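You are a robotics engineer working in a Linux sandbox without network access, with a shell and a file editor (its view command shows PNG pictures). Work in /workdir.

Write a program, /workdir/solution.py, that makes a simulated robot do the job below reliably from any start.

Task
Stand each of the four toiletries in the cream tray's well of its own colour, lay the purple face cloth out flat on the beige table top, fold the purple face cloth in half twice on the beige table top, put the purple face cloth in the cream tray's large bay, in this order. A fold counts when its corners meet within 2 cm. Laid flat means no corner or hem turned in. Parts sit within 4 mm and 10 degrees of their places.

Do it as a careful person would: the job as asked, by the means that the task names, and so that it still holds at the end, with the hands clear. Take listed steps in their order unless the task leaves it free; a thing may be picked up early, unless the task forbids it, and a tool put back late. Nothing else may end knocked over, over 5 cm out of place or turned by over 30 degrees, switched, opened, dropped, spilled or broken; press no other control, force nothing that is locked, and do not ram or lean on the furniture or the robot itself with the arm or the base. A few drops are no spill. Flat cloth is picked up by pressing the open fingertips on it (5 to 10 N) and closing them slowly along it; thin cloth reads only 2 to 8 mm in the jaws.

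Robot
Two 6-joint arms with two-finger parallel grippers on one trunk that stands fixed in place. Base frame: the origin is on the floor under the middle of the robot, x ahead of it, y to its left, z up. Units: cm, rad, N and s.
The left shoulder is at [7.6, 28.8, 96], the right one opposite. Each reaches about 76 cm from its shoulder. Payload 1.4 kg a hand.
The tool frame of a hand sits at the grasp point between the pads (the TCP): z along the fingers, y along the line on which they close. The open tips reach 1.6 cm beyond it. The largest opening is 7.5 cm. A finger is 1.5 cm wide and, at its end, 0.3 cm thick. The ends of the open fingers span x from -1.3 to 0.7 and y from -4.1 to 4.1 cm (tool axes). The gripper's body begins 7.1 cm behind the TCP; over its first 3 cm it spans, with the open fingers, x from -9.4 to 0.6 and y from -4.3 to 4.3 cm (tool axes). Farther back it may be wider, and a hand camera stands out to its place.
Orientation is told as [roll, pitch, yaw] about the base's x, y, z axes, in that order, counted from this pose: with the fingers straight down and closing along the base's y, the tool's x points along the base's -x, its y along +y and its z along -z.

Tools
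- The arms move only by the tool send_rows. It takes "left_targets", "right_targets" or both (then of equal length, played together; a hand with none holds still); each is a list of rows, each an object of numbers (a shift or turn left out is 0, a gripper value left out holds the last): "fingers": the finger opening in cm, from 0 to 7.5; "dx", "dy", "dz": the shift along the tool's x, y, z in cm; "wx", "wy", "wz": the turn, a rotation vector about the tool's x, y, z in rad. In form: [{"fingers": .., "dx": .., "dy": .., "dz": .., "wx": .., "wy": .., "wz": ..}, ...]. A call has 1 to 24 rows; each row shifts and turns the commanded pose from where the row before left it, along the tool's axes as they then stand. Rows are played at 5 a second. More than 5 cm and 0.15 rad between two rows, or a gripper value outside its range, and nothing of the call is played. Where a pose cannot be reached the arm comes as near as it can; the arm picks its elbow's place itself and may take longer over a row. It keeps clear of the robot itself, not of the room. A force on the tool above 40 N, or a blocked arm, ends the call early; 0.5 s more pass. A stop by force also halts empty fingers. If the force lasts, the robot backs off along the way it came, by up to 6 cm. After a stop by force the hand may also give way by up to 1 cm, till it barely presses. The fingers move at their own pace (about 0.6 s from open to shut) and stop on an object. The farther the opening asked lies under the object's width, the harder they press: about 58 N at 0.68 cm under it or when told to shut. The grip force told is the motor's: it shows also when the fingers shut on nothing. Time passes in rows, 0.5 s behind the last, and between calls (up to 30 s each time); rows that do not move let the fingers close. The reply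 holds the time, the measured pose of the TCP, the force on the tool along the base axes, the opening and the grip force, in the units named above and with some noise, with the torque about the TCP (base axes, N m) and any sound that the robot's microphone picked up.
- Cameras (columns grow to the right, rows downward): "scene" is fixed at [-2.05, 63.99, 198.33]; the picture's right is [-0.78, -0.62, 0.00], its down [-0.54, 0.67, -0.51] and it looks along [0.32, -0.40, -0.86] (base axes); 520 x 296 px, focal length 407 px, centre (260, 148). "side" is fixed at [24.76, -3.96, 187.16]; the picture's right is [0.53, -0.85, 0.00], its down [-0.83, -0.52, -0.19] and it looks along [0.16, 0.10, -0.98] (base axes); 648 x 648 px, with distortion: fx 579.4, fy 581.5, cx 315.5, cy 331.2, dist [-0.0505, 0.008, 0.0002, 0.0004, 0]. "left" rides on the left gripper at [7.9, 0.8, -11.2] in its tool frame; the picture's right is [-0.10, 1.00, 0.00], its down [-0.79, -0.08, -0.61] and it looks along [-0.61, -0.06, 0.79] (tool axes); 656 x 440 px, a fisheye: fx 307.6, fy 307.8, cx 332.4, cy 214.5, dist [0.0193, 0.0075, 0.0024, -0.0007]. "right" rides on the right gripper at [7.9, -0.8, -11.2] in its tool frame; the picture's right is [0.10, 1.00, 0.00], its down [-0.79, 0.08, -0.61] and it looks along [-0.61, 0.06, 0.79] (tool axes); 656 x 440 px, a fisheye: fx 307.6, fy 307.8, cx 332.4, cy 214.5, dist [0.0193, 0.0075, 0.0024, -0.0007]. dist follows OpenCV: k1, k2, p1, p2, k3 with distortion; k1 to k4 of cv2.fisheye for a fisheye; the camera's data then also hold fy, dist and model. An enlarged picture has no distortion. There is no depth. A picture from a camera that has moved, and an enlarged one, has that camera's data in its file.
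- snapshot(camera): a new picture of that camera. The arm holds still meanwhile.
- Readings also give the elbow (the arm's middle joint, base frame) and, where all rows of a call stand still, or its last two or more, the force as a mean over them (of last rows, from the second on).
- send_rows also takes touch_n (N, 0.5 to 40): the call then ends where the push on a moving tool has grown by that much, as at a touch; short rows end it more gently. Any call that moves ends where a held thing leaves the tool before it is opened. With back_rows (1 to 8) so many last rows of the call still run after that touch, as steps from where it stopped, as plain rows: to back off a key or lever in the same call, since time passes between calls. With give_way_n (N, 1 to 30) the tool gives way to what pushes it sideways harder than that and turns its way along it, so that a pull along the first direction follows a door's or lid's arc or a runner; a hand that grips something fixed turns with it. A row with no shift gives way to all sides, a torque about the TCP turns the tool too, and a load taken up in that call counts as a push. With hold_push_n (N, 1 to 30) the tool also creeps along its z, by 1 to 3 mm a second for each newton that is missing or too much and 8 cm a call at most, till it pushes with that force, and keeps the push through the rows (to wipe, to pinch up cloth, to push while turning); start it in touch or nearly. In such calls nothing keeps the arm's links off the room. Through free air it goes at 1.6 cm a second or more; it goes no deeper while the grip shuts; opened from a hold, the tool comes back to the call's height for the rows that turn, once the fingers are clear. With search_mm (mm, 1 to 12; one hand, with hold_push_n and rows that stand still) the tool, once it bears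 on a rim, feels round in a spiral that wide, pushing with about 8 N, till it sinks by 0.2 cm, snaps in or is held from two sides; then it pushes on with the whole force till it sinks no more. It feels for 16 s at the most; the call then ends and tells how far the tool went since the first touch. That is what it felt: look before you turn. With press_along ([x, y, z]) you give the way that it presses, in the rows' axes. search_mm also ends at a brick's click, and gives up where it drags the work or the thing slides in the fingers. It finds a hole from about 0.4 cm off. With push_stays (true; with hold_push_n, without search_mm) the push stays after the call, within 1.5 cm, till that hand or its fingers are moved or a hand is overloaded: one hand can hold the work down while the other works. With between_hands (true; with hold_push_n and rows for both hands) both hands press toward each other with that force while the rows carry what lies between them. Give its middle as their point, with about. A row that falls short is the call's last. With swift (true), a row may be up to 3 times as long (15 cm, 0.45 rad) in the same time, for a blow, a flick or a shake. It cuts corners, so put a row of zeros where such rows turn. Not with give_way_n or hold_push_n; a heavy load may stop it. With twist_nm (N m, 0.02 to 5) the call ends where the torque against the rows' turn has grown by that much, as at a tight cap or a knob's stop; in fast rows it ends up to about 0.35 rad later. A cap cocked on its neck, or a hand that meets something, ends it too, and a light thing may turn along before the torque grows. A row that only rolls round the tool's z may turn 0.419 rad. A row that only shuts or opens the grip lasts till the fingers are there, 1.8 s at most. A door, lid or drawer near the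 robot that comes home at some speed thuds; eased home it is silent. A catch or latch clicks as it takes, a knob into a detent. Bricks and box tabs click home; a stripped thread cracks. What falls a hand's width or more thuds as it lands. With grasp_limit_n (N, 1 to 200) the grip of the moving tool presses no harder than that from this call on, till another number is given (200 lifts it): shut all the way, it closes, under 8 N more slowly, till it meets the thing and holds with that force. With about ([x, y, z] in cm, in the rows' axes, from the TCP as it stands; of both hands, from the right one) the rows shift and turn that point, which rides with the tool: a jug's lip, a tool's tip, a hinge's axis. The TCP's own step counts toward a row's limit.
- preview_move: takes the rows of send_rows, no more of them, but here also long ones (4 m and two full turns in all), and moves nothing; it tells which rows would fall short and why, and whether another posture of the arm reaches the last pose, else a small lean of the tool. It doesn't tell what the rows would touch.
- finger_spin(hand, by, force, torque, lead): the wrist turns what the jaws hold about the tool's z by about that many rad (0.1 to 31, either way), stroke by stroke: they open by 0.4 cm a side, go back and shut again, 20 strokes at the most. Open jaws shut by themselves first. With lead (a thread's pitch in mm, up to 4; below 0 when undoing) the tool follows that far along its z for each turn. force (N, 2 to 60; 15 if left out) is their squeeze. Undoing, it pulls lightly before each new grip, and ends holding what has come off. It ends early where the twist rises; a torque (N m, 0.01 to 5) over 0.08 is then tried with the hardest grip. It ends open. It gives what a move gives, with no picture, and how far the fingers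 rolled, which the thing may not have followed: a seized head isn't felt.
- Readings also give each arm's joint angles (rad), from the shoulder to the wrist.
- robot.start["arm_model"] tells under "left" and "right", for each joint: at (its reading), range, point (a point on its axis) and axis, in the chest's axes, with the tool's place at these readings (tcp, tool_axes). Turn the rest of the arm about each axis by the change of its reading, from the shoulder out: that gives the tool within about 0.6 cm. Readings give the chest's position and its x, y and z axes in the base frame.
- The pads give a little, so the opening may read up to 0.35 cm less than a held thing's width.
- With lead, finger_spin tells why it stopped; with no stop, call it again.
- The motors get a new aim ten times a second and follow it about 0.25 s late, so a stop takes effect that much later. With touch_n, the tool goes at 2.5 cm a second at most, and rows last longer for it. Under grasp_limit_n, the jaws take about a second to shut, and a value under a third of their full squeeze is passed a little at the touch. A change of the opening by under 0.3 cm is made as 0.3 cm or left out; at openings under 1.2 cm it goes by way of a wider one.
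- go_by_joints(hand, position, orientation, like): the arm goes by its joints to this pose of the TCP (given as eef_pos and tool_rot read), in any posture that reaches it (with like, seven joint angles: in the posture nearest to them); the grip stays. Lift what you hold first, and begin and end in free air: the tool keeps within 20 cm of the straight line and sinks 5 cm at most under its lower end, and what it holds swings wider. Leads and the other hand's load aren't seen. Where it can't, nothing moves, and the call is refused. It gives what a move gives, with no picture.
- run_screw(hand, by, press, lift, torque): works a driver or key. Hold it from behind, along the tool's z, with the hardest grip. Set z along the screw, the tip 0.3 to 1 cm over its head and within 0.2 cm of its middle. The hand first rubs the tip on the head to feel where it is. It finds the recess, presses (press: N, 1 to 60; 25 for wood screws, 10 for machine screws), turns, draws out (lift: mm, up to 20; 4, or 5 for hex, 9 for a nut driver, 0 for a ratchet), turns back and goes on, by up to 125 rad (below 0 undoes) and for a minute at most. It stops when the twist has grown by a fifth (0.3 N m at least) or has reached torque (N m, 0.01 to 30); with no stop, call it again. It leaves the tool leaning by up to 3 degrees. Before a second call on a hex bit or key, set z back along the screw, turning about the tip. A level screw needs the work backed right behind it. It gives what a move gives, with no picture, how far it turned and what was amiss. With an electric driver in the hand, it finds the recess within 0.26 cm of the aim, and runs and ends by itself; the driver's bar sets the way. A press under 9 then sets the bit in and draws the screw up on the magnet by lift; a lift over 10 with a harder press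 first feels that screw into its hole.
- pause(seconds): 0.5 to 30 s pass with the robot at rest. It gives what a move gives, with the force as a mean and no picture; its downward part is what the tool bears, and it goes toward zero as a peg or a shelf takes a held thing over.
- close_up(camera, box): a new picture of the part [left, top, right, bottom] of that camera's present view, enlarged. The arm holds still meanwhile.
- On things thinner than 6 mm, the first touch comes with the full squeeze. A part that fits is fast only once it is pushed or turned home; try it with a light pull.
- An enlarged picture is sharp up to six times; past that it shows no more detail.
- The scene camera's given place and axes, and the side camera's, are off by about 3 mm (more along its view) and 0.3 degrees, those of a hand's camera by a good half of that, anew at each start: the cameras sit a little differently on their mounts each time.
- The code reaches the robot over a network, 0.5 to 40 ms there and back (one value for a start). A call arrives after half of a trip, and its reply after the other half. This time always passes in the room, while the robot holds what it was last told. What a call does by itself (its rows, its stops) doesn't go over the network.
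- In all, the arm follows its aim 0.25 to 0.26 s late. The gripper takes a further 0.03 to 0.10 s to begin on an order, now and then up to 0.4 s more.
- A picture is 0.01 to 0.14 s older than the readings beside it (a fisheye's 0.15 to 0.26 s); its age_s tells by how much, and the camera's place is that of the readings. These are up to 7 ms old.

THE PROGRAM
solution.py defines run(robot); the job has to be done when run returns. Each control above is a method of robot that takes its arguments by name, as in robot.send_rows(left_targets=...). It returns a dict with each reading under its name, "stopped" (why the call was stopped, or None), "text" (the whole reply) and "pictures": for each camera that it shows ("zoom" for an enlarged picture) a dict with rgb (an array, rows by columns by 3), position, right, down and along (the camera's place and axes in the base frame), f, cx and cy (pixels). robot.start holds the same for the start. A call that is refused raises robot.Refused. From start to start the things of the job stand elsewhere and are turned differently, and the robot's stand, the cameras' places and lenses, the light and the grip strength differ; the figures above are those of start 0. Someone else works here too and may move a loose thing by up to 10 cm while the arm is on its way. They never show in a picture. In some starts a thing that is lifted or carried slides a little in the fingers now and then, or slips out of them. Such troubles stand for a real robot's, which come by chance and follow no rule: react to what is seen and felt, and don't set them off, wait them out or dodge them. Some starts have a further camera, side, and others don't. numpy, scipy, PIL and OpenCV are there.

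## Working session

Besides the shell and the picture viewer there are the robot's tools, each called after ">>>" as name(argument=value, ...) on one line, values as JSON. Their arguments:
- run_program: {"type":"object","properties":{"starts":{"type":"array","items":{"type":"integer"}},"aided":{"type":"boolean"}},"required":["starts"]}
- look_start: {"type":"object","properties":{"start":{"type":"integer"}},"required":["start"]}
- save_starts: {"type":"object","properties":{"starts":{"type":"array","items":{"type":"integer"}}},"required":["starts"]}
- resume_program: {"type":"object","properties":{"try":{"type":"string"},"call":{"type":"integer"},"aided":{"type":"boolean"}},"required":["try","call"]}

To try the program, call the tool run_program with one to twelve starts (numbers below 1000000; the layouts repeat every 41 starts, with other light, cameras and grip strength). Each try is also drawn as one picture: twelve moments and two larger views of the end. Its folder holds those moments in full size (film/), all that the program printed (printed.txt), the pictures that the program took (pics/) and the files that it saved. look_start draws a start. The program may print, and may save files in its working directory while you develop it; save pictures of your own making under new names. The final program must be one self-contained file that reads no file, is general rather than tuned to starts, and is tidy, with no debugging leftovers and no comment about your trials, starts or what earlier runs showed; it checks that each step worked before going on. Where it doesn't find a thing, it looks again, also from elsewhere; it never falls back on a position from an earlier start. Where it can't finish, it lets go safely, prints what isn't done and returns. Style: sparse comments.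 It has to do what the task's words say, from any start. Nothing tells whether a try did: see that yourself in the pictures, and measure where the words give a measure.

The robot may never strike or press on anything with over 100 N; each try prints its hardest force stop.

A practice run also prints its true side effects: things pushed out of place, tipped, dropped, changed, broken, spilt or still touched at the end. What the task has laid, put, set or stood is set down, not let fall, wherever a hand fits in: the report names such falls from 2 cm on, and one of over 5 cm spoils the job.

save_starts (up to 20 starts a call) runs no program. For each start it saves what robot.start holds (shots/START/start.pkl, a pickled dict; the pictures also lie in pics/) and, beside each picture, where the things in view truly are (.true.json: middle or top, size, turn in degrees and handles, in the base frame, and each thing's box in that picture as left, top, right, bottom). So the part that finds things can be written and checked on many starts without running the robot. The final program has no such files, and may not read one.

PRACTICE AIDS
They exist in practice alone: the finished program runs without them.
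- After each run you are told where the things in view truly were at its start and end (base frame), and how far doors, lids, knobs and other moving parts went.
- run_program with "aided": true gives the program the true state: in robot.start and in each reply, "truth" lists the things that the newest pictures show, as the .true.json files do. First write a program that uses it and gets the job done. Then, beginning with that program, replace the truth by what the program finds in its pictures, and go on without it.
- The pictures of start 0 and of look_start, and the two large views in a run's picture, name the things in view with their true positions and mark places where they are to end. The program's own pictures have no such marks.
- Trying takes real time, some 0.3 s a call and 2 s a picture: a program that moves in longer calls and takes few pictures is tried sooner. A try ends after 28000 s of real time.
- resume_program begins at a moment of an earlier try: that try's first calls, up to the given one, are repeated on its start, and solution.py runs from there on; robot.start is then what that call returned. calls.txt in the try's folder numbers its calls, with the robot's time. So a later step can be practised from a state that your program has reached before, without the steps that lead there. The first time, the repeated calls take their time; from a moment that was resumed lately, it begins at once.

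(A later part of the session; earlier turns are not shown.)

```bash
cd /workdir; cat src/e_arm.py src/f_bot.py
```

```text
def hand_shape(opening):
    """Balls (x, y, z, radius) that cover the hand and the space that its fingers close over, in tool axes."""
    balls = [(x, side * (opening / 2 + 0.08 * back), 1.6 - back, 0.3) for back in (0.3, 1.6, 3.1, 4.6, 6.1, 7.6)
             for x in np.linspace(0.4, -0.9 - 0.5 * back, 2 + int(back / 2.5)) for side in np.linspace(-1, 1, 9 if back < 2 else 3)]
    balls += [(x, y, -8.1, 1.0) for x in np.linspace(-8.4, -0.4, 5) for y in np.linspace(-3.6, 3.6, 5)]
    balls += [(x, y, -11.5, 2.2) for x in (-7.4, -4.4, -1.4) for y in (-4, 0, 4)]
    return np.array(balls + [(-4.1, 0, -15, 4.5), (-4.1, 0, -21, 5), (3.5, 0, -13, 2), (7.9, 0, -11.2, 2.8)])


class Arm:
    """One arm's readings, and where its hand truly is once the joint offsets are allowed for."""
    GIVE = np.array([0, 0.24, 0.17, 0.45, 1.2, 0]) / 1000

    def __init__(self, name, start, world):
        self.name, self.world = name, world
        self.kin = Kinematics(start['arm_model'][name], np.array(start['chest position']))
        self.slack, self.tint, self.held, self.aim = np.zeros(6), None, None, None
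        # The offsets tilt the hand but leave its grasp point true at a pose in the middle of the reach.
        self.middle = self.kin.inverse(lifted(self.kin.base + [33, 0], 90), DOWN)[0]
        p, _, points, axes = self.kin.forward(self.middle)
        self.zeroing, self.middle_sag = np.cross(axes, p - points).T, self.sag(self.middle)
        self.read(start)
        self.mount = self.sight(start['pictures'][name])

    def read(self, reply):
        n = self.name
        self.read_p = np.array(reply[n + '_eef_pos'], float)
        self.read_R = Rotation.from_euler('xyz', reply[n + '_tool_rot']).as_matrix() @ DOWN
        self.read_q = np.array(reply[n + '_joint angles'])[Kinematics.JOINTS]
        self.opening = reply[n + '_opening']
        trace('force', self, reply)

    def sight(self, picture):
        """Two points on the camera's line of sight, in the axes of the tool as it was last read."""
        return (picture['position'] + np.outer([0, 25], picture['along']) - self.read_p) @ self.read_R

    def sag(self, q):
        """How far the hand's weight bends each joint."""
        p, R, points, axes = self.kin.forward(q)
        return self.GIVE * (np.cross(UP, p + R @ [-2, 0, -13] - points) * axes).sum(1)

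    def error(self, q, offsets, slack):
        """The shift and turn from the pose that is read at these joint angles to the true one."""
        true = q + offsets + slack + self.sag(q) - self.middle_sag
        p, R, _, _ = self.kin.forward(np.array([q, true, self.middle, self.middle + offsets]))
        return p[1] - p[0] - (p[3] - p[2]), R[1] @ R[0].T

    def corrected(self, offsets, slack):
        shift, rotation = self.error(self.read_q, offsets, slack)
        return self.read_p + shift, rotation @ self.read_R

    @property
    def pose(self):
        return self.corrected(self.world.offsets(self.name), self.slack)

    @property
    def tip(self):
        p, R = self.pose
        return p + R @ TIP

    def joints(self):
        return self.kin.refine(*self.pose, self.read_q, 3)[0]

    def heading(self, p):
        return bearing(np.asarray(p)[..., :2] - self.kin.base)

    def as_read(self, p, R):
        """What the readings will be when the hand truly has this pose."""
        offsets = self.world.offsets(self.name)
        q, margin = self.kin.inverse(p, R)
        shift, rotation = self.error(q - offsets if margin > -0.5 else self.read_q, offsets, self.slack)
        return p - shift, rotation.T @ R

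    def load(self):
        colour, foot, axis = self.held
        p, R = self.pose
        return colour, p + R @ foot, R @ axis

    def hold(self, colour, foot, axis):
        p, R = self.pose
        self.held = colour, R.T @ (foot - p), R.T @ axis

    def notice_slide(self, opening_before):
        """Fingers that have closed further on their load have slid from its body to its cap."""
        if self.held and self.opening < opening_before - 0.3:
            colour, foot, axis = self.held
            self.held = colour, foot - axis * max(TOILETRIES[colour][1] + 0.5 + foot @ axis, 0), axis
            return True
        return False

    def holds(self):
        """Whether the fingers still have the toiletry, if only by its cap."""
        return self.opening > 2 * TOILETRIES[self.held[0]][0] * CAP_SHARE - 0.5

    def balls(self, q, opening):
        p, R, joints, _ = self.kin.forward(q)
        shape = hand_shape(opening)
        forearm = joints[..., 3:4, :] + (joints[..., 2:3, :] - joints[..., 3:4, :]) * np.linspace(0, 1, 5)[:, None]
        centres = np.concatenate([p[..., None, :] + shape[:, :3] @ flipped(R), forearm], -2)
        return centres, np.r_[shape[:, 3], [4.5] * 5]

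    def solve(self, p, R, elbow):
        """Joint angles for these poses, and which of them are within easy reach."""
        q, margin = self.kin.inverse(p, R)
        read = q - self.world.offsets(self.name)
        free = np.minimum(read - self.kin.range[:, 0], self.kin.range[:, 1] - read).min(-1)
        return q, (np.minimum(margin, free) > 0.04) & (q[..., 2] > elbow)

    def gaps(self, q, opening, ignore=(), flying=False):
        """The clearance of hand and forearm. When `flying`, the fingertips and the load must keep off the table too."""
        centres, radii = self.balls(q, opening)
        gaps = self.world.clearance(centres, ignore) - radii
        gaps = np.where((radii > 0.5) | flying, np.minimum(gaps, centres[..., 2] - radii - TABLE_Z), gaps).min(-1)
        stand = np.maximum(centres[..., 0] - PLATE[0], centres[..., 2] - PLATE[2]) - radii
        gaps = np.where(stand.min(-1) > 1.2, gaps, np.minimum(gaps, -1))
        if flying and self.held:
            p, R = self.kin.forward(q)[:2]
            hull = p[..., None, :] + cylinder(*self.held, 0) @ flipped(R)
            gaps = np.minimum(gaps, np.minimum(self.world.clearance(hull, ignore), hull[..., 2] - TABLE_Z - 1).min(-1))
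        return gaps

    def room(self, p, R, opening, ignore=(), elbow=0.8, flying=False):
        """The clearance at these poses; far below zero where they are out of easy reach."""
        q, good = self.solve(p, R, elbow)
        room = np.full(good.shape, -99.0)
        if good.any():
            room[good] = self.gaps(q[good], opening, ignore, flying)
        return room

    def column(self, q, levels):
        """Joint angles that raise the hand from `q` to each level, drawn in and leaned out only as the reach demands."""
        p, R = self.kin.forward(q)[:2]
        pull, lean = (a.ravel() for a in np.meshgrid([0, 0.7, 1.5, 2.5, 4, 6, 8, 11, 14, 18], rad([0, 6, 14, 25])))
        out = lifted(toward(self.heading(p)), 0)
        raised, good = self.solve(lifted(p - pull[:, None] * out, 0) + levels[:, None, None] * UP,
                                  turn(lean[:, None] * np.cross(out, UP)) @ R, 0.7)
        best = np.where(good, pull + 25 * lean, np.inf).argmin(1)
        column = [q]
        for k, level in enumerate(levels):
            column.append(raised[k, best[k]] if level > p[2] + 0.3 and good[k].any() else column[-1])
        return np.array(column[1:])

    def route(self, p, R, opening, step):
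        """Poses that lead to the goal as low as there is room for; None if every way is blocked."""
        goal, margin = self.kin.inverse(p, R)
        if margin < -0.05:
            return None
        levels = min(self.pose[0][2], p[2]) + np.array([0, 1.2, 2.5, 4, 5.5, 7.5, 9.5, 12, 14.5, 17, 20, 23])
        ends = [self.column(q, np.minimum(levels, 103)) for q in (self.joints(), goal)]
        tucked = [np.tile(self.kin.inverse(lifted(self.kin.base + 15 * toward(a), 99), tool(a))[0], (len(levels), 1))
                  for a in (self.heading(self.pose[0]), self.heading(p), self.heading(p) - 0.5 * np.sign(self.kin.base[1]))]
        for detour in ([], tucked[:2], tucked[::2]):
            stops = ends[:1] + detour + ends[1:]
            grid = np.concatenate([np.linspace(a, b, 2 + int(np.abs(b - a).max() / 0.035))[:-1] for a, b in zip(stops, stops[1:])] + [ends[1][None]])
            places, axes = self.kin.forward(grid)[:2]
            way = cheapest_way(places, self.gaps(grid, opening, flying=True), 0.04 if self.held else 0.004)
            if way:
                return thinned([(places[node], axes[node]) for node in way[:-1]] + [(p, R)], step)
        return None


def cheapest_way(places, gaps, dread):
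    """Nodes (stage, level) through a grid of hand places, from the foot of its first column to the foot of its last."""
    risk = np.maximum(2.6 - gaps, 0) ** 2 + dread * (places[..., 2] - TABLE_Z) + 1e6 * (gaps < 0.25)
    climb = [0.25 * (places[i, :, 2] - places[i, 0, 2]) + np.cumsum(np.maximum(min(gaps[i, 0], 0.5) - 0.3 - gaps[i], 0)) * fear
             for i, fear in ((0, 100), (-1, 1e6))]
    total, came = climb[0] + np.minimum(risk[0], 30), []
    levels = np.arange(len(total))
    for stage in risk[1:]:
        options = total + np.where(np.abs(levels[:, None] - levels) > 1, np.inf, 0.15 * np.abs(levels[:, None] - levels))
        came.append(options.argmin(1))
        total = options.min(1) + stage
    total += climb[1]
    if total.min() > 1e5:
        return None
    way = [total.argmin()]
    for before in came[::-1]:
        way.insert(0, before[way[0]])
    return [(0, k) for k in range(way[0])] + list(enumerate(way)) + [(len(came), k) for k in range(way[-1] - 1, -1, -1)]


def rows_between(a, b, step):
    return max(norm(b[0] - a[0]) / step, norm(rotvec(a[1].T @ b[1])) / 0.14)


def thinned(poses, step):
    """Leaves out the poses that one straight row passes anyway."""
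    kept = poses[:1]
    for pose, following in zip(poses[1:], poses[2:]):
        stray = norm(np.cross(pose[0] - kept[-1][0], unit(following[0] - kept[-1][0])))
        if rows_between(kept[-1], following, step) > 0.97 or stray > 0.4:
            kept.append(pose)
    return kept[1:] + poses[-1:]


class Trouble(Exception):
    """A step did not work; the caller looks again and has another try."""


class Hopeless(Exception):
    """Further tries would not help."""


class Bot:
    """Moves the hands to true poses and takes corrected pictures."""

    def __init__(self, robot):
        pictures = robot.start['pictures']
        self.room_views = [FixedView(pictures[name]) for name in ('scene', 'side') if name in pictures]
        self.robot, self.world = robot, World(find_table(self.room_views))
        self.left, self.right = self.arms = [Arm(n, robot.start, self.world) for n in ('left', 'right')]
        self.stopped, self.forced, self.moving = None, False, False

    def other(self, arm):
        return self.right if arm is self.left else self.left

    def send(self, rows, **options):
        try:
            reply = self.robot.send_rows(**{arm.name + '_targets': r for arm, r in rows.items()}, **options)
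        except self.robot.Refused as refusal:
            raise Trouble(f'refused: {refusal}')
        openings = [arm.opening for arm in self.arms]
        for arm in self.arms:
            arm.read(reply)
        self.stopped = reply['stopped'] or next((str(v) for k, v in reply.items() if 'out of reach' in k), None)
        self.forced, self.moving = bool(reply['stopped']) and 'held thing' not in self.stopped, True
        trace('send', self, rows, reply)
        if any([arm.notice_slide(opening) for arm, opening in zip(self.arms, openings)]):
            raise Trouble('the load has slid in the fingers')
        return self.stopped is None

    def play(self, paths, step=4.0, fingers=None, rest=0, press=False, **options):
        """Runs the hands together through lists of poses, with one opening or one for the start and for each pose.
        With `press` the next move starts from this one's aim."""
        aims = {arm: [arm.aim or (arm.read_p, arm.read_R)] + [arm.as_read(*pose) for pose in path] for arm, path in paths.items()}
        rows, firsts = {arm: [] for arm in aims}, []
        for i in range(max(map(len, aims.values())) - 1):
            legs = {arm: (a[min(i, len(a) - 1)], a[min(i + 1, len(a) - 1)]) for arm, a in aims.items()}
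            need = max(rows_between(a, b, step) for a, b in legs.values())
            firsts.append(max(map(len, rows.values())))
            for arm, (a, b) in legs.items():
                p, R = blend(a, b, np.linspace(0, 1, math.ceil(need) + 1)) if need > 0.003 else ([], [])
                for k in range(len(p) - 1):
                    values = np.r_[R[k].T @ (p[k + 1] - p[k]), rotvec(R[k].T @ R[k + 1])]
                    rows[arm].append(dict(zip(('dx', 'dy', 'dz', 'wx', 'wy', 'wz'), values.tolist())))
        for arm, r in rows.items():
            end = len(r)
            r += [{} for _ in range(max(rest, not r))]
            for k, opening in zip(firsts + [end], [] if fingers is None else np.atleast_1d(fingers)):
                r[k]['fingers'] = float(opening)
            arm.aim = None
        for i in range(0, len(r), 24):
            if not self.send({arm: r[i:i + 24] for arm, r in rows.items()}, **options):
                return False
        for arm in aims:
            arm.aim = aims[arm][-1] if press else None
        return True

    def move(self, arm, p, R=None, **options):
        return self.play({arm: [(np.asarray(p, float), arm.pose[1] if R is None else R)]}, **options)

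    def rise(self, heights, **options):
        """Raises hands to these heights, {arm: z}."""
        paths = {}
        for arm, z in heights.items():
            levels = np.linspace(arm.pose[0][2], z, 2 + int(max(z - arm.pose[0][2], 0) / 2.4))[1:]
            paths[arm] = list(zip(*arm.kin.forward(arm.column(arm.joints(), levels))[:2]))
        return self.play(paths, **options)

    def grip(self, arms, opening, rest=1):
        self.send({arm: [{'fingers': float(opening)}] + [{} for _ in range(rest)] for arm in arms})

    def go(self, goals, fingers=None, rest=1):
        """Takes hands to poses in free air along planned ways; one after the other if they hinder each other."""
        def astray(arm):
            return norm(arm.pose[0] - goals[arm][0]) > 2.0 or norm(rotvec(arm.pose[1].T @ goals[arm][1])) > 0.15

        cramped = fingers is not None and any(arm.gaps(arm.joints(), fingers) < 1 and fingers > arm.opening + 0.3 for arm in goals)
        for attempt, arms in enumerate([list(goals)] + [[arm] for arm in goals] * 2):
            if attempt and not astray(arms[0]):
                continue
            step = 3.0 if any(arm.held for arm in arms) else 4.6
            paths = {arm: arm.route(*goals[arm], max(arm.opening, 0 if cramped else fingers or 0), step) for arm in arms}
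            for arm, path in paths.items():
                arm.slack = np.zeros(6)
                if path is None:
                    raise Trouble(f'no free way for the {arm.name} hand')
            self.play(paths, step, None if cramped else fingers, rest)
            if self.forced:
                raise Trouble(f'stopped on the way: {self.stopped}')
        if any(astray(arm) for arm in goals):
            raise Trouble(f'a hand falls short: {self.stopped}')
        if cramped:
            self.grip(goals, fingers, 2)

    def settle(self, arm, p, R, within=0.1):
        """Repeats a short move till the soft joints have got there."""
        for _ in range(4):
            self.move(arm, p, R, step=2.5, rest=1)
            if norm(arm.pose[0] - p) < within or self.stopped:
                break

    def park(self, *arms):
        goals = {}
        for arm in arms:
            heading = 1.0 * np.sign(arm.kin.base[1])
            p = lifted(arm.kin.base + 19 * toward(heading), 99.0)
            if norm(arm.pose[0] - p) > 3:
                goals[arm] = p, tool(heading)
        if goals:
            self.go(goals, rest=0)

    def make_way(self, arm, *places):
        other = self.other(arm)
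        if any(np.sign(other.kin.base[1]) * (other.pose[0][1] - p[1]) < 32 for p in places):
            self.park(other)

    def look(self, arm):
        time.sleep(PICTURE_AGE * self.moving)
        for _ in range(4):
            picture = self.robot.snapshot(camera=arm.name)['pictures'][arm.name]
            trace('still', self, norm(arm.sight(picture) - arm.mount).max())
            # A picture is older than its camera's place, so it counts only if the hand has stood still.
            if norm(arm.sight(picture) - arm.mount).max() < 0.3:
                break
            arm.read(self.robot.pause(seconds=0.5))
            time.sleep(PICTURE_AGE)
        self.moving = False
        view = View(picture, arm.tint)
        arm.tint = view.tint
        other = self.other(arm)
        view.hidden |= view.behind(*other.balls(other.joints(), other.opening))
        self.world.digest(arm, view)
        trace('look', self, arm, view)
        return view

    def lookout(self, arm, target, turned=0.0, ahead=14.0, height=98.0):
        """A free pose whose camera has `target` in plain view, about `ahead` cm in front of it."""
        heading = arm.heading(target)
        yaw, lean, away, z = (a.ravel() for a in np.meshgrid(heading + turned + rad([0, -20, 20, -45, 45, -70, 70]), rad([0, 15, 30]),
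                                                             [ahead, ahead + 6, ahead + 13, ahead + 21], [height, height - 4]))
        R = tool(yaw, lean)
        p = lifted(target[:2] - toward(yaw) * (away + 20 * lean)[:, None], z) - (R @ CAMERA) * [1, 1, 0]
        cost = np.abs(yaw - heading - turned) + lean + (away - ahead) / 10 + (height - z) / 10
        cost[arm.room(p, R, 7.5, flying=True) < 2] = np.inf
        if not np.isfinite(cost.min()):
            raise Trouble(f'no place to look from for the {arm.name} hand')
        return p[cost.argmin()], R[cost.argmin()]

    def watch(self, targets, turned=0.0, ahead=14.0):
        """Views of places on the table, {arm: xy}."""
        goals = {arm: self.lookout(arm, np.asarray(xy, float), turned, ahead) for arm, xy in targets.items()}
        if len(goals) == 2 and norm(goals[self.left][0] - goals[self.right][0]) < 30:
            return [view for arm in goals for view in self.watch({arm: targets[arm]}, turned, ahead)]
        if len(goals) == 1:
            self.make_way(*goals.keys(), *(g[0] for g in goals.values()))
        self.go(goals, None if any(arm.held for arm in goals) else 7.5, rest=2)
        return [self.look(arm) for arm in goals]

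    def scan(self, first=(), turned=0.0):
        """Views of the places `first`, then of all the table, one after another."""
        right_edge = self.world.pose('table')[1] - TABLE_SIZE[1] / 2
        columns = right_edge + np.array([14, 36, 58, 80, 100])
        for x, y in [xy[:2] for xy in first] + [(38, y) for y in columns] + [(60, y) for y in columns[::-1]]:
            try:
                yield from self.watch({self.left if y > 3 else self.right: [x, y]}, turned)
            except Trouble:
                continue
```

```bash
cd /workdir; cat src/g_toiletries.py
```

```text
def grip_length(colour):
    return max(TOILETRIES[colour][1] - 3.0, 3.7)


def holds(colour, standing):
    """The ways to hold a toiletry: the fingers' angles to its axis, and its foot in tool axes."""
    if standing:
        leans, grip, deep = rad(np.arange(0, 56, 5)), grip_length(colour), 0.0
    else:
        r, h, _ = TOILETRIES[colour]
        leans, grip = (a.ravel() for a in np.meshgrid(rad(np.r_[-140:-34:5, 35:141:5]), [grip_length(colour) - 0.6, 0.45 * h, 1.8]))
        deep = max(2.3 - r, 0)
    return leans, np.c_[grip * np.sin(leans), 0 * leans, grip * np.cos(leans) + deep]


class Toiletries:
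    """Finds the four toiletries and stands them in their wells."""

    def __init__(self, bot):
        self.bot, self.world = bot, bot.world
        self.cloth = np.zeros((0, 2))
        self.lost_at, self.failures = {}, collections.Counter()

    def missing(self):
        held = {arm.held[0] for arm in self.bot.arms if arm.held}
        return set(TOILETRIES) - set(self.world.toiletries()) - held

    def note(self, view, may_lie=False):
        world = self.world
        for colour in sorted(self.missing() | {c for c, (_, axis) in world.loose.items() if upright(axis)}):
            found = (sighting if may_lie and colour not in world.loose else find_toiletry)(view, colour, world)
            if found is not None:
                world.loose[colour] = found
        v, u = np.nonzero(grown(view.colour('purple'), -4)[::4, ::4])
        xy = view.on_plane(np.c_[u, v] * 4.0, TABLE_Z + 1)
        self.cloth = np.r_[self.cloth, xy[(world.on_table(xy) > 0) & (norm(xy - view.origin[:2]) < 45)][::5]]

    def survey(self):
        bot, world, left, right = self.bot, self.world, self.bot.left, self.bot.right
        bot.move(right, right.pose[0] + [-5, 0, 1])
        bot.play({left: [(np.array([26, 26, 98.0]), tool(0.0)), (np.array([21, 45, 98.0]), tool(0.0))],
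                  right: [(np.array([19, -33, 98.0]), tool(0.0)), (np.array([20, -22, 98.0]), tool(0.4))]}, rest=2)
        views = [bot.look(arm) for arm in bot.arms]
        for turned, ahead in ((0.0, 13), (-0.8, 14), (0.8, 16)):
            targets = {arm: world.pose(name)[:2] if name in world.known else before_it
                       for arm, name, before_it in ((left, 'kit', [42, 45]), (right, 'red', [34, -12]))}
            views += bot.watch(targets, turned, ahead)
        world.leaflet = find_leaflet(views + bot.room_views[:1], world.pose('table'))
        for view in views:
            self.note(view)

    def hunt(self):
        """Looks over the table from place after place till everything is found."""
        for turned in (0.0, 0.7, -0.7):
            views = self.bot.scan([self.lost_at[c] for c in sorted(self.missing()) if c in self.lost_at], turned)
            while self.missing() or 'kit' not in self.world.known:
                view = next(views, None)
                if view is None:
                    break
                self.note(view, may_lie=True)
        if self.missing() or 'kit' not in self.world.known:
            raise Hopeless('not found: ' + (', '.join(f'the {c} toiletry' for c in sorted(self.missing())) or 'the cream tray'))

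    def stances(self, arm, colour, goal, leans, feet, spare, stretch=0.0):
        """For each way of holding the toiletry, the cost and the best pose of the hand when the toiletry is at `goal`."""
        foot, axis = goal
        if upright(axis):
            frame, spins = turn(arm.heading(foot) * UP), rad(np.arange(-135, 136, 15))
        else:
            frame, spins = turn(bearing(axis) * UP) @ turn([0, math.acos(axis[2]), 0]), np.array([0, np.pi])
        R = frame @ tool(*np.meshgrid(spins, leans))
        p, opening = foot - apply(R, feet[:, None]), min(2 * TOILETRIES[colour][0] + spare, 7.5)
        gap = arm.room(p, R, opening, [colour], 0.95 - stretch)
        for up, elbow in ((3, 0.88), (7, 0.72)):
            if (gap > 0.15).any():
                gap[gap > 0.15] = np.minimum(gap[gap > 0.15], arm.room(p[gap > 0.15] + up * UP, R[gap > 0.15], opening, [colour], elbow - stretch))
        slant = np.arccos(np.clip(-R[..., 2, 2], -1, 1))
        cost = 1.5 / (np.clip(gap, 0.15, 2.0) + 0.3) + 0.3 * np.abs(wrap(facing(R) - arm.heading(foot)))
        cost = np.where((gap > 0.15) & (slant < 1.0), cost + 0.7 * np.abs(slant - 0.2) + 6 * np.maximum(slant - 0.55, 0), np.inf)
        best = np.arange(len(leans)), cost.argmin(1)
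        return cost[best], p[best], R[best]

    def plans(self, colour, at, goals):
        """(cost, goal, the hand's pose at the pick, arm) for carrying the toiletry from `at` to these goals."""
        leans, feet = holds(colour, upright(at[1]))
        plans = []
        for arm in [arm for arm in self.bot.arms if norm(at[0][:2] - arm.kin.base) < 72]:
            cost, p, R = self.stances(arm, colour, at, leans, feet, 2.4)
            k = np.nonzero(np.isfinite(cost))[0]
            for goal in [goal for goal in goals if len(k) and norm(goal[0][:2] - arm.kin.base) < 72]:
                total = cost[k] + self.stances(arm, colour, goal, leans[k], feet[k], 1.2)[0]
                plans.append((total.min() + 0.7 * self.failures[colour, arm.name], goal, (p[k[total.argmin()]], R[k[total.argmin()]]), arm))
        return [plan for plan in plans if np.isfinite(plan[0])]

    def bare_places(self, colour, near=(34, 6)):
        """Places between the arms with nothing about them, the best first."""
        world = self.world
        xy = np.stack(np.mgrid[29:53:3.0, -18:32:3.0], -1).reshape(-1, 2)
        room = np.minimum(world.clearance(lifted(xy, 75.0), [colour]), world.on_table(xy))
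        room = np.minimum(room, box_distance(within(world.pose('kit'), xy), KIT_HALF))
        if len(self.cloth):
            room = np.minimum(room, norm(xy[:, None] - self.cloth).min(1))
        cost, places = np.where(room > 4, norm(xy - near) / 10 - np.minimum(room, 10), np.inf), []
        while len(places) < 4 and np.isfinite(cost.min()):
            places.append(xy[cost.argmin()])
            cost[norm(xy - places[-1]) < 5] = np.inf
        return places

    def options(self, colour):
        """Plans into the well, else to a place from which it can be reached, else to lay the toiletry more handily."""
        at, seat = self.world.loose[colour], (self.world.seat(colour), UP)
        r, h, _ = TOILETRIES[colour]
        found = self.plans(colour, at, [seat]) if upright(at[1]) else []
        if any(plan[0] < 3.5 for plan in found):
            return found
        spots = [xy for xy in self.bare_places(colour) if not upright(at[1]) or norm(xy - at[0][:2]) > 7]
        for cost, goal, *rest in self.plans(colour, at, [(lifted(xy, TABLE_Z), UP) for xy in spots]):
            onward = min((plan[0] for plan in self.plans(colour, goal, [seat])), default=20)
            found.append((cost + onward + 0.4, goal, *rest))
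        if not found and not upright(at[1]):
            goals = [(lifted(xy - a * h / 2, TABLE_Z + r), lifted(a, 0)) for xy in spots[:2] for a in circle(12)]
            found = [(cost + 8 + 3 * goal[1][:2] @ unit(goal[0][:2] - arm.kin.base), goal, grasp, arm)
                     for cost, goal, grasp, arm in self.plans(colour, at, goals)]
        return found

    def choose(self):
        """The next toiletry and its plan; the short ones go first, so that the tall ones are not in their way."""
        options = []
        for rank, colour in enumerate(TOILETRIES):
            if colour in self.world.loose and not any(option[0] < 3.0 + 0.3 * rank for option in options):
                options += [(cost + 0.3 * rank, colour, *rest) for cost, *rest in self.options(colour)]
        if not options:
            self.world.loose.clear()
            raise Trouble('no toiletry can be reached')
        return min(options, key=lambda option: option[0])[1:]

    def lose(self, colour, xy):
        self.world.loose.pop(colour, None)
        self.world.filled.discard(colour)
        self.lost_at[colour] = xy[:2]

    def pick(self, arm, colour, grasp):
        bot, world = self.bot, self.world
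        (r, h, _), (foot, axis), (p, R) = TOILETRIES[colour], world.loose[colour], grasp
        wide = min(2 * r + 2.4, 7.5)
        bot.go({arm: (lifted(p, foot[2] + (h + 3.5 if upright(axis) else r + 4.5)), R)}, fingers=wide, rest=2)
        view = bot.look(arm)
        seen = find_toiletry(view, colour, world, foot, 14, not upright(axis)) or sighting(view, colour, world, foot, 20)
        if seen is None:
            self.lose(colour, foot)
            raise Trouble(f'the {colour} one is not where it was')
        world.loose[colour] = seen
        if norm((seen[0] - foot)[:2]) > 1.5 or seen[1] @ axis < 0.97:
            raise Trouble(f'the {colour} one has moved')
        swing = turn(np.cross(axis, seen[1]) * UP)
        p, R = seen[0] + swing @ (p - foot), swing @ R
        if not bot.play({arm: [(lifted(p, arm.pose[0][2] - 0.7), R), (p, R)]}, step=2.0, rest=1):
            raise Trouble(f'met something at the {colour} one')
        if norm(arm.pose[0] - p) > 0.2:
            bot.settle(arm, p, R, 0.2)
        bot.grip([arm], 2 * r * CAP_SHARE - 0.9, rest=3)
        if abs(arm.opening - 2 * r + 0.1) > 0.45:
            bot.grip([arm], 7.5 if arm.opening > 2 * r else wide, rest=2)
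            self.lose(colour, foot)
            raise Trouble(f'the fingers did not close on the {colour} one')
        arm.hold(colour, seen[0] + ((arm.pose[0] - seen[0] - seen[1] * grip_length(colour)) @ R[:, 1]) * R[:, 1], seen[1])
        del world.loose[colour]

    def measure(self, arm, view):
        """Finds how the toiletry sits in the fingers; it may have slid or swung in them."""
        colour, foot, axis = arm.load()
        p, R = arm.pose
        fits = []
        for slid, swung in itertools.product((0, 0.7, 1.4, 2.1, -0.7), (0, -0.12, 0.12, -0.3, 0.3)):
            swing = turn(swung * R[:, 1])
            fit = fit_toiletry(view, colour, p + swing @ (foot - p) - slid * UP, swing @ axis, [0.3, 0.3, 0.3], 0.05, (FLANK, BASE, SHOULDER))
            fits.append((fit[2].sum() - 0.15 * norm(fit[0] - foot), *fit))
            if fits[0][3][[BASE, SHOULDER]].min() > 0.7 and fits[0][3][FLANK] > 0.3:
                break
        score, foot, axis, shares = max(fits, key=lambda f: f[0])
        trace('load', self.bot, arm, view, foot, axis, shares)
        if score > 1.0:
            arm.hold(colour, foot, axis)

    def stance(self, arm, goal):
        """The best axes for the hand that brings its load to `goal`, or None."""
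        colour, foot, axis = arm.held
        for stretch in (0.0, 0.2):
            cost, _, R = self.stances(arm, colour, goal, np.array([math.atan2(-axis[0], -axis[2])]), foot[None], 1.2, stretch)
            if np.isfinite(cost[0]):
                return R[0]
        return None

    @staticmethod
    def bringing(arm, foot, axis, R):
        """The tool pose nearest to the axes R at which the load has this foot and axis."""
        now = R @ arm.held[2]
        R = turn(unit(np.cross(now, axis)) * math.acos(min(now @ axis, 1.0))) @ R
        return foot - R @ arm.held[1], R

    def gate(self, arm, colour, R):
        """A pose near the well from which the camera sees its ring clear of the toiletry's foot."""
        r, seat = TOILETRIES[colour][0], self.world.seat(colour)
        sight = unit(R @ (arm.held[1] - CAMERA))
        across_sight = unit(np.cross(np.cross(sight, UP), sight))
        for up in (4.5, 6.5, 9, 12):
            shift = max(0.8 - (2 * r + 0.5) * sight[2] - (up - 1.75) * norm(sight[:2]), 0)
            pose = self.bringing(arm, seat + up * UP + shift * across_sight, UP, R)
            if arm.room(*pose, arm.opening, elbow=0.72, flying=True) > 0.7:
                return pose
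        return self.bringing(arm, seat + 5.5 * UP, UP, R)

    def lower(self, arm, foot, axis, R):
        """Sets the load down; tells whether it got all the way."""
        self.bot.move(arm, *self.bringing(arm, foot + 0.5 * UP, axis, R), step=1.0, press=True)
        self.bot.move(arm, *self.bringing(arm, foot - 0.5 * UP, axis, R), step=0.5, rest=1, press=True)
        return arm.load()[1][2] < foot[2] + 0.7

    def feel_for_well(self, arm, seat):
        down = arm.read_R.T @ -UP
        self.bot.send({arm: [{}] * 3}, hold_push_n=7, search_mm=6, press_along=down.tolist())
        arm.aim = None
        return arm.load()[1][2] < seat[2] + 0.7

    def let_go(self, arm):
        colour, foot, axis = arm.load()
        r, h, _ = TOILETRIES[colour]
        self.bot.move(arm, arm.pose[0] - 0.1 * UP)
        self.bot.grip([arm], 2 * r + 1.2, rest=2)
        arm.held = None
        self.bot.rise({arm: foot[2] + (h + 3.5 if upright(axis) else r + 4.5)}, step=2.5, rest=2)
        return self.bot.look(arm)

    def line_up(self, arm, colour, R):
        """Brings the load just over its ring; False if the tray has moved."""
        bot, world = self.bot, self.world
        bot.go({arm: self.bringing(arm, world.seat(colour) + 3.6 * UP, UP, R)}, rest=0)
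        for _ in range(3):
            goal = lifted(world.seat(colour), RING_Z + 0.7)
            bot.settle(arm, *self.bringing(arm, goal, UP, R), 0.07)
            bot.look(arm)
            if norm((world.seat(colour) - goal)[:2]) > 1.2:
                return False
            if norm((arm.load()[1] - world.seat(colour))[:2]) < 0.1:
                break
        return True

    def insert(self, arm):
        bot, world, colour = self.bot, self.world, arm.held[0]
        for attempt in range(5):
            seat = world.seat(colour)
            R = self.stance(arm, (seat, UP))
            if R is None:
                break
            bot.make_way(arm, seat)
            bot.go({arm: self.gate(arm, colour, R)}, rest=2)
            view = bot.look(arm)
            self.measure(arm, view)
            if 'kit' not in view.confirms and attempt % 2 == 0:
                bot.watch({arm: world.pose('kit')[:2]})
                continue
            if norm(world.seat(colour) - seat) > 2 or not (self.line_up(arm, colour, R) or attempt == 4):
                continue
            if self.lower(arm, world.seat(colour), UP, R) or self.feel_for_well(arm, world.seat(colour)):
                world.filled.add(colour)
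                if not is_seated(self.let_go(arm), colour, world):
                    self.check_wells([colour])
                return
            bot.rise({arm: arm.pose[0][2] + 2})
        raise Trouble(f'the {colour} one does not go into its well')

    def set_down(self, arm, goal):
        (foot, axis), colour = goal, arm.held[0]
        R = self.stance(arm, goal)
        if R is None:
            raise Trouble(f'the {colour} one cannot be set down there')
        self.bot.make_way(arm, foot)
        self.bot.go({arm: self.bringing(arm, foot + 3 * UP, axis, R)}, rest=2)
        self.measure(arm, self.bot.look(arm))
        self.lower(arm, foot, axis, R)
        self.world.loose[colour] = goal
        view = self.let_go(arm)
        seen = find_toiletry(view, colour, self.world, foot, 5, not upright(axis)) or sighting(view, colour, self.world, foot, 20)
        self.world.loose[colour] = seen or goal

    def put_aside(self, arm):
        """Sets the load down on a bare place, upright if the hold allows it; failing that, where it is."""
        colour = arm.held[0]
        r, h, _ = TOILETRIES[colour]
        spots = self.bare_places(colour)
        goals = [(lifted(xy, TABLE_Z), UP) for xy in spots]
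        goals += [(lifted(xy - a * h / 2, TABLE_Z + r), lifted(a, 0)) for xy in spots for a in circle(12)]
        goal = next((goal for goal in goals if self.stance(arm, goal) is not None), None)
        self.failures[colour, 'aside'] += 1
        if goal is not None and self.failures[colour, 'aside'] % 3:
            return self.set_down(arm, goal)
        hull = cylinder(*arm.load(), 0)
        drop = hull[:, 2].min() - self.world.ground(hull.mean(0))
        self.bot.move(arm, arm.pose[0] - (drop + 0.3) * UP, step=1.0, rest=1, touch_n=12)
        self.lose(colour, arm.pose[0])
        self.let_go(arm)

    def free_hands(self):
        for arm in self.bot.arms:
            if arm.held and arm.holds():
                self.put_aside(arm)
            elif arm.held:
                self.lose(arm.held[0], arm.pose[0])
                arm.held = None

    def check_wells(self, colours):
        """Looks at the wells from up to three sides, and takes a toiletry that none shows seated for lost."""
        for turned in (0.0, 0.9, -0.9):
            if colours:
                view, = self.bot.watch({self.bot.left: np.mean([self.world.seat(c)[:2] for c in colours], 0)}, turned, 15)
                colours = [c for c in colours if not is_seated(view, c, self.world)]
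        for colour in colours:
            self.lose(colour, self.world.seat(colour))
        return not colours

    def step(self):
        """Does the next thing; True once all four stand in their wells."""
        self.free_hands()
        if len(self.world.filled) == len(TOILETRIES):
            return self.check_wells(sorted(TOILETRIES))
        self.hunt()
        colour, goal, grasp, arm = self.choose()
        trace('carry', self.bot, colour, arm.name, goal[0], goal[1], np.degrees(np.arccos(-grasp[1][2, 2])))
        to_well = norm(goal[0] - self.world.seat(colour)) < 1
        self.failures[colour, arm.name] += 1
        self.bot.make_way(arm, grasp[0], goal[0])
        self.pick(arm, colour, grasp)
        if to_well:
            self.insert(arm)
        else:
            self.set_down(arm, goal)
        self.failures[colour, arm.name] -= 1
        return False
```

```bash
cd /workdir; cat src/l_job.py src/m_run.py src/y_full.py
```

```text
class RedTray:
    """Slides the emptied red tray out of the cloth's way, and back."""

    def __init__(self, hands):
        self.hands, self.bot, self.world = hands, hands.bot, hands.world
        self.home, self.slides = None, 0

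    def make_room(self, outline):
        """Slides the tray toward the table's edge or along it, if the cloth's place gains by that; tells whether it did."""
        world = self.world
        if 'red' not in world.known or self.slides > 5:
            return False
        pose = world.pose('red')
        self.home = pose if self.home is None else self.home
        score, square = best_place(self.bot, pose)[0], pose[2] - wrap(pose[2], np.pi / 2)
        limit = min(world.pose('table')[1] - TABLE_SIZE[1] / 2 + 4.8, pose[1])
        goals = [[pose[0], y, square] for y in np.linspace(pose[1], limit, 6)[1:]] + [[x, pose[1], square] for x in (64, 67)]
        gains = [(best_place(self.bot, goal)[0] - score - 0.015 * norm(goal - pose), goal) for goal in np.array(goals)
                 if all(box_distance(within(at, outline.ring), RED_HALF).min() > 0 for at in np.linspace(pose, goal, 8)[1:]) and self.grips(goal)]
        gain, goal = max(gains, key=lambda g: g[0], default=(0, None))
        if gain > 0.45:
            self.slides += 1
            self.slide(goal)
        return gain > 0.45

    def put_back(self):
        """True once the tray is seen where it stood."""
        if self.home is None:
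            return True
        self.bot.watch({self.bot.right: self.world.pose('red')[:2]})
        pose = self.world.pose('red')
        if norm(pose[:2] - self.home[:2]) < 2.0 and abs(wrap(pose[2] - self.home[2], np.pi / 2)) < 0.2:
            return True
        self.slide(self.home)
        return False

    def grips(self, goal):
        """(cost, place on the rim, tool axes) for each grip that can slide the tray to `goal`."""
        world, options = self.world, []
        for outward in circle(4):
            rim = outward * (RED_HALF - 0.25)
            spots = [(placed(at, rim), at[:2] - placed(at, outward)) for at in (world.pose('red'), goal)]
            if min(world.on_table(xy) for xy, _ in spots) > 3:
                options += [(cost + 0.5 * spots[0][1][1], rim, R) for cost, R in self.hands.edge_axes(self.bot.right, spots, 3.0, ignore=['red'])]
        return options

    def slide(self, goal):
        bot, hands, world, arm = self.bot, self.hands, self.world, self.bot.right
        pose = world.pose('red')
        goal = np.r_[goal[:2], pose[2] + wrap(goal[2] - pose[2], np.pi / 2)]
        _, rim, R = min(self.grips(goal), key=lambda option: option[0], default=[None] * 3)
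        if rim is None:
            raise Trouble('the red tray cannot be gripped')
        view = hands.hover({arm: (placed(pose, rim), R)})[arm]
        seen = world.pose('red')
        if norm(seen[:2] - pose[:2]) > 2 or abs(seen[2] - pose[2]) > 0.2:
            raise Trouble('the red tray has moved')
        xy = placed(seen, rim)
        bot.play({arm: [by_tip(lifted(xy, z), R) for z in (77.5, 75.5, 74.5)]}, step=2.0, fingers=3.0, rest=1)
        bot.grip([arm], 0.0)
        trace('rim', bot, arm.opening, arm.tip, xy, view.confirms)
        if not 0.1 < arm.opening < 1.2:
            raise Trouble('the fingers missed the red tray')
        grip, z = within(seen, arm.tip), arm.tip[2] + 0.15
        way = [by_tip(lifted(placed(at, grip), z), turn((at[2] - seen[2]) * UP) @ R) for at in np.linspace(seen, goal, 6)[1:]]
        bot.play({arm: way}, step=1.5, rest=2)
        world.put('red', goal)
        hands.release([arm])
        bot.look(arm)


class Cloth:
    """Takes the cloth from flat over the two folds into the bay, and starts over where a look shows a step has failed."""

    def __init__(self, bot, centre):
        self.bot, self.world, self.hands = bot, bot.world, ClothHands(bot)
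        self.stower = Stower(self.hands)
        self.flattener, self.folder, self.tray = Flattener(self.hands), Folder(self.hands, self.stower), RedTray(self.hands)
        self.centre = centre
        self.folds, self.side, self.open_corners = 0, 0, NOWHERE
        self.stowed, self.busy, self.approved = False, False, False
        self.nudges, self.rejected, self.unfoldings = 0, 0, 0

    def look(self):
        z = FLOOR_Z + 1.5 if self.stowed else TABLE_Z + 0.3
        outline = None if self.centre is None else self.hands.observe(self.centre, z)
        views = self.bot.scan()
        while outline is None:
            view = next(views, None)
            if view is None:
                raise Hopeless('the cloth is not found')
            glimpse = Outline([view], view.origin, 60)
            if glimpse.found:
                outline = self.hands.observe(glimpse.centre, z)
        self.centre = outline.centre
        return outline

    @staticmethod
    def folds_shown(outline):
        """How often the cloth is folded in half, if its outline is a clean rectangle of such a size; else None."""
        corners, gaps = outline.box()
        lengths = np.sort(norm(corners - np.roll(corners, 1, 0)))
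        whole, half = np.abs(lengths - CLOTH_SIDE) < 1.5, np.abs(lengths - CLOTH_SIDE / 2 - 0.9) < 2.2
        trace('shape', None, lengths, gaps, outline.area / CLOTH_SIDE ** 2)
        if whole.all() and gaps.max() < 0.9 and outline.area > 0.95 * CLOTH_SIDE ** 2:
            return 0
        if half[:2].all() and np.abs(lengths[2:] - CLOTH_SIDE - 0.8).max() < 2.2 and gaps.max() < 2.0:
            return 1
        return 2 if half.all() and gaps.max() < 2.4 else None

    @staticmethod
    def squared(outline):
        """The outline of the folded cloth about its middle, with x away from the robot."""
        corners = near_and_far(outline.box()[0])
        return within(np.r_[corners.mean((0, 1)), bearing((corners[:, 0] - corners[:, 1]).sum(0)) - np.pi / 2], outline.ring)

    def even(self, outline):
        """Whether the corners of the first fold meet. A hem that overhangs widens the outline, a sideways shift lengthens it,
        and a hem that is turned in narrows it."""
        local = self.squared(outline)
        width, shift = breadth(local, -13, 13), (breadth(local[:, ::-1], -5.5, -2.5) - 29.65) / 0.93
        trace('even', self.bot, width, shift, self.rejected)
        return self.accepts(max(math.hypot(2 * max(width - 15.0, 0), shift) - 1.85, 0.55 - shift, 3 * (14.75 - width)))

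    def neat(self, outline):
        """Whether the corners of the second fold meet: layers that lie askew cover more of the table."""
        side, width = math.sqrt(outline.area), breadth(self.squared(outline)[:, ::-1], 2, 6)
        trace('neat', self.bot, side, width, self.rejected)
        return self.accepts(3 * max(side - 16.2, 14.9 - side, 13.9 - width))

    def intact(self, outline):
        """Whether the stack has kept its shape on the way to the bay."""
        side, length = math.sqrt(outline.area), max(cv2.minAreaRect(outline.ring.astype(np.float32))[1])
        trace('intact', self.bot, side, length, self.rejected)
        return self.accepts(max(side - 15.4, 12.8 - side, length - 17.5) / 3)

    def accepts(self, excess):
        """Whether a measure that is this far out of its bounds will do; each rejection widens the bounds a little."""
        good = excess <= 0.12 * self.rejected
        self.rejected += not good
        return good

    def in_bay(self, outline):
        local = within(self.world.pose('kit'), outline.centre) - [BAY_X, 0]
        return abs(local[0]) < 5 and abs(local[1]) < 10

    def settle_in_bay(self, outline):
        """True if the stack is clear of the bay's walls; else slides it toward the middle."""
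        kit = self.world.pose('kit')
        local = within(kit, outline.ring) - [BAY_X, 0]
        low, high = np.percentile(local, [3, 97], axis=0)
        over = np.maximum(high, -low) - BAY_HALF
        trace('bay', None, low, high)
        if over.max() < 0.3 or self.nudges == 3:
            return True
        self.nudges += 1
        self.hands.slide(outline.centre, placed(kit, -np.clip((low + high) / 2, -3, 3) * (over > -1)) - kit[:2], FLOOR_Z + 2.4)
        return False

    def fold_once(self, outline, place):
        plan = self.folder.first_fold_plan(outline, place)
        if plan:
            end, self.side = plan[2:]
            self.folds, self.open_corners = 1, placed(end, np.array([[-14, 14.7], [-14, -14.7]]))
            self.approved, self.unfoldings = False, 0
            self.flattener.begin()
            self.folder.first_fold(*plan)
            self.centre = placed(end, [-7, 0])
        return plan

    def fold_twice(self, outline):
        corners = outline.box()[0]
        plans = self.folder.second_fold_plans(corners, self.side) or self.folder.second_fold_plans(corners, 1 - self.side)
        if plans:
            end = plans[0][4]
            self.folder.second_fold(plans[0])
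            self.approved, self.nudges = False, 0
            self.folds, self.open_corners, self.centre = 2, end[:1], (outline.centre + end.mean(0)) / 2
        return plans

    def stow(self, outline):
        """Puts the stack into the bay, or slides it to where it can be taken; False if neither can be done."""
        corners = outline.box()[0]
        plan = self.stower.plan(corners, self.open_corners[0])
        shift = self.stower.better_place(corners, self.open_corners[0], plan[0]) if plan[0] > 1.8 and self.nudges < 2 else None
        if shift is not None:
            self.nudges += 1
            self.hands.slide(outline.centre, shift, TABLE_Z + 2.3)
            self.open_corners, self.centre = self.open_corners + shift, outline.centre + shift
        elif np.isfinite(plan[0]):
            self.open_corners = self.stower.stow(plan)[None]
            self.stowed, self.centre, self.nudges = True, placed(self.world.pose('kit'), [BAY_X, 0]), 0
        return shift is not None or np.isfinite(plan[0])

    def step(self):
        """Does the next thing; True once the cloth lies folded in the bay."""
        self.hands.setbacks += self.busy
        self.busy = True
        self.hands.let_go()
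        if self.hands.setbacks % 3 == 2:
            self.bot.park(*self.bot.arms)
        done = self.advance(self.look())
        self.busy, self.hands.setbacks = False, 0
        return done

    def advance(self, outline):
        shown = self.folds_shown(outline)
        self.folds *= outline.area < 0.75 * CLOTH_SIDE ** 2
        trace('stage', self.bot, self.folds, shown, self.side)
        self.stowed = self.in_bay(outline)
        if self.stowed and self.folds == 2 and self.intact(outline):
            return self.settle_in_bay(outline)
        if not self.folds and self.tray.make_room(outline):
            return False
        place = best_place(self.bot, self.world.pose('red') if 'red' in self.world.known else None)[1]
        if shown == 0 and self.fold_once(outline, place):
            return False
        if self.folds and shown == self.folds and not self.stowed:
            self.approved = self.approved or (self.even if shown == 1 else self.neat)(outline)
            if self.approved and (self.fold_twice if shown == 1 else self.stow)(outline):
                return False
        self.undo(outline, place)
        return False

    def undo(self, outline, place):
        """Makes a move toward the flat cloth."""
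        self.approved, self.stowed = False, False
        if self.folds == 1 and self.unfoldings < 2 and abs(outline.area / CLOTH_SIDE ** 2 - 0.52) < 0.06:
            self.unfoldings += 1
            self.centre = self.flattener.unfold(outline.box()[0], (-0.6, 0.6)[self.side], place)
            return
        if self.folds and outline.area < 0.6 * CLOTH_SIDE ** 2:
            self.flattener.begin(1 + (outline.area < 0.36 * CLOTH_SIDE ** 2), self.open_corners)
        self.folds = 0
        self.centre = self.flattener.advance(outline, place)


def persist(step, tries):
    """Repeats a step till it gets through and reports nothing left to do."""
    for _ in range(tries):
        try:
            if step() is not False:
                return True
        except (Trouble, ValueError, IndexError, np.linalg.LinAlgError) as trouble:
            trace('trouble', None, trouble)
        except Hopeless as reason:
            print(reason)
            break
    return False


CLOTH_STEPS = 36


def run(robot):
    bot = Bot(robot)
    toiletries = Toiletries(bot)
    persist(toiletries.survey, 3)
    stood = persist(toiletries.step, 40)
    persist(toiletries.free_hands, 6)
    trace('bottles', bot)

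    bot.world.berth = 0.5
    cloth = Cloth(bot, np.median(toiletries.cloth, 0) if len(toiletries.cloth) else None)
    if not persist(cloth.step, CLOTH_STEPS):
        print('Not done: the cloth does not lie folded twice in the bay.')
    persist(cloth.hands.let_go, 3)
    if not persist(cloth.tray.put_back, 5):
        print('Not done: the red tray is not back in its place.')
    persist(cloth.hands.let_go, 3)

    bot.world.berth = 0.0
    if not (stood and persist(toiletries.step, 12)):
        persist(toiletries.free_hands, 6)
        print('Not done: not seen standing in its well:', ', '.join(sorted(set(TOILETRIES) - bot.world.filled)) or 'unchecked')
    for arm in bot.arms:
        persist(lambda: bot.park(arm), 2)


_run, _step = run, Cloth.step


def _capped(self):
    if _S['t'] > 560:
        raise Hopeless('time cap')
    return _step(self)


Cloth.step = _capped


def run(robot):
    spy(robot)
    try:
        _run(robot)
    except Exception:
        print(traceback.format_exc()[-600:])
    if corners() is not None:
        say('END', spread4(), cs(), truth_bottles())
    print(_S['t'], _S['calls'], round(time.time() - _S['t0']))
```

```bash
cd /workdir; grep -nE "body|CARRY|carry|TROUBLE|trouble" runs/076_start439/log.txt | cut -c1-330 | head -40; grep -n "PLATE" src/*.py
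```

```text
22: 16.6 carry 13 pink left [34.25 41.68 74.4 ] [0. 0. 1.] 25.0
28: 34.8   send 18 [('l', 5, [22.08, -8.35, 82.54], 7.49, [1.0, 1.0, 1.0])] row 2 (row 2: the arm would meet the robot's body; short by 1.4 cm and 0.0 rad)
29: 34.8 TROUBLE 18 met something at the pink one 
30: 34.8 carry 18 green left [26.69 40.26 74.4 ] [0. 0. 1.] 30.0
34: 41.6   send 21 [('l', 6, [21.2, -16.47, 82.48], 5.21, [-2.0, 7.0, 2.0])] row 3 (row 3: the arm would meet the robot's body; short by 1.2 cm and 0.0 rad)
35: 41.6 TROUBLE 21 met something at the green one 
36: 41.6 carry 21 green left [26.61 40.25 74.4 ] [0. 0. 1.] 5.0
158:216.2 TROUBLE 119 the green one does not go into its well 
171:229.1 carry 128 green left [26.27 40.48 74.4 ] [0. 0. 1.] 5.0
175:234.4 TROUBLE 130 the green one is not where it was 
179:237.0 carry 132 pink left [33.79 41.69 74.4 ] [0. 0. 1.] 25.0
183:247.8   send 135 [('l', 4, [21.92, -8.78, 81.74], 7.46, [-0.0, 0.0, -1.0])] row 2 (row 2: the arm would meet the robot's body; short by 1.7 cm and 0.0 rad)
184:247.8 TROUBLE 135 met something at the pink one 
185:247.8 carry 135 orange left [41.38 42.94 74.4 ] [0. 0. 1.] 10.0
215:282.7 carry 157 blue left [49.05 44.06 74.4 ] [0. 0. 1.] 20.0
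220:293.4 TROUBLE 160 the blue one is not where it was 
233:316.9 carry 169 pink left [33.78 41.62 74.4 ] [0. 0. 1.] 0.0
237:325.8   send 172 [('l', 5, [22.66, -8.84, 82.28], 7.46, [1.0, -2.0, 0.0])] row 2 (row 2: the arm would meet the robot's body; short by 1.4 cm and 0.0 rad)
238:325.8 TROUBLE 172 met something at the pink one 
239:325.8 carry 172 pink left [33.78 41.61 74.4 ] [0. 0. 1.] 0.0
243:333.1   send 175 [('l', 4, [22.5, -8.57, 82.17], 7.46, [-1.0, 3.0, 0.0])] row 1 (row 1: the arm would meet the robot's body; short by 0.6 cm and 0.0 rad)
244:333.1 TROUBLE 175 met something at the pink one 
245:333.1 carry 175 pink left [33.78 41.61 74.4 ] [0. 0. 1.] 0.0
249:340.6   send 178 [('l', 5, [22.53, -8.89, 82.41], 7.46, [-3.0, 6.0, -0.0])] row 2 (row 2: the arm would meet the robot's body; short by 1.4 cm and 0.0 rad)
250:340.6 TROUBLE 178 met something at the pink one 
251:340.6 carry 178 pink left [33.79 41.6  74.4 ] [0. 0. 1.] 0.0
255:347.0   send 181 [('l', 5, [22.46, -8.72, 82.69], 7.46, [1.0, -1.0, 2.0])] row 1 (row 1: the arm would meet the robot's body; short by 0.4 cm and 0.0 rad)
256:347.0 TROUBLE 181 met something at the pink one 
257:347.0 carry 181 pink left [33.79 41.6  74.4 ] [0. 0. 1.] 0.0
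261:352.5   send 184 [('l', 5, [22.44, -8.74, 82.58], 7.46, [-1.0, 1.0, -0.0])] row 1 (row 1: the arm would meet the robot's body; short by 0.5 cm and 0.0 rad)
262:352.5 TROUBLE 184 met something at the pink one 
263:352.5 carry 184 pink left [33.79 41.6  74.4 ] [0. 0. 1.] 0.0
267:359.7   send 187 [('l', 4, [22.5, -8.79, 82.44], 7.46, [-0.0, 1.0, 0.0])] row 2 (row 2: the arm would meet the robot's body; short by 2.0 cm and 0.0 rad)
268:359.7 TROUBLE 187 met something at the pink one 
269:359.7 carry 187 green right [30.85 15.2  75.4 ] [-0.5  -0.87  0.  ] 10.78
275:378.6 TROUBLE 191 the green one has moved 
276:378.6 carry 191 pink left [33.84 41.67 74.4 ] [0. 0. 1.] 0.0
282:399.3   send 196 [('l', 5, [22.47, -8.67, 81.97], 7.46, [-1.0, -2.0, 1.0])] row 2 (row 2: the arm would meet the robot's body; short by 0.9 cm and 0.0 rad)
283:399.3 TROUBLE 196 met something at the pink one 
284:399.3 carry 196 pink left [33.85 41.67 74.4 ] [0. 0. 1.] 0.0
src/a_geo.py:27:PLATE = (17.0, 47.0, 85.0)  # the robot's stand reaches this far ahead, aside and up
src/c_world.py:185:        gaps = [prism(xy[..., 0] - PLATE[0], PLATE[2]), self.from_leaflet(xy, z)]
src/c_world.py:306:            by_stand = (outward[0] < 0) & ((view.origin[0] < PLATE[0] + 6) | (xy[:, 0] < PLATE[0] + 1.5))
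src/e_arm.py:116:        stand = np.maximum(centres[..., 0] - PLATE[0], centres[..., 2] - PLATE[2]) - radii
```

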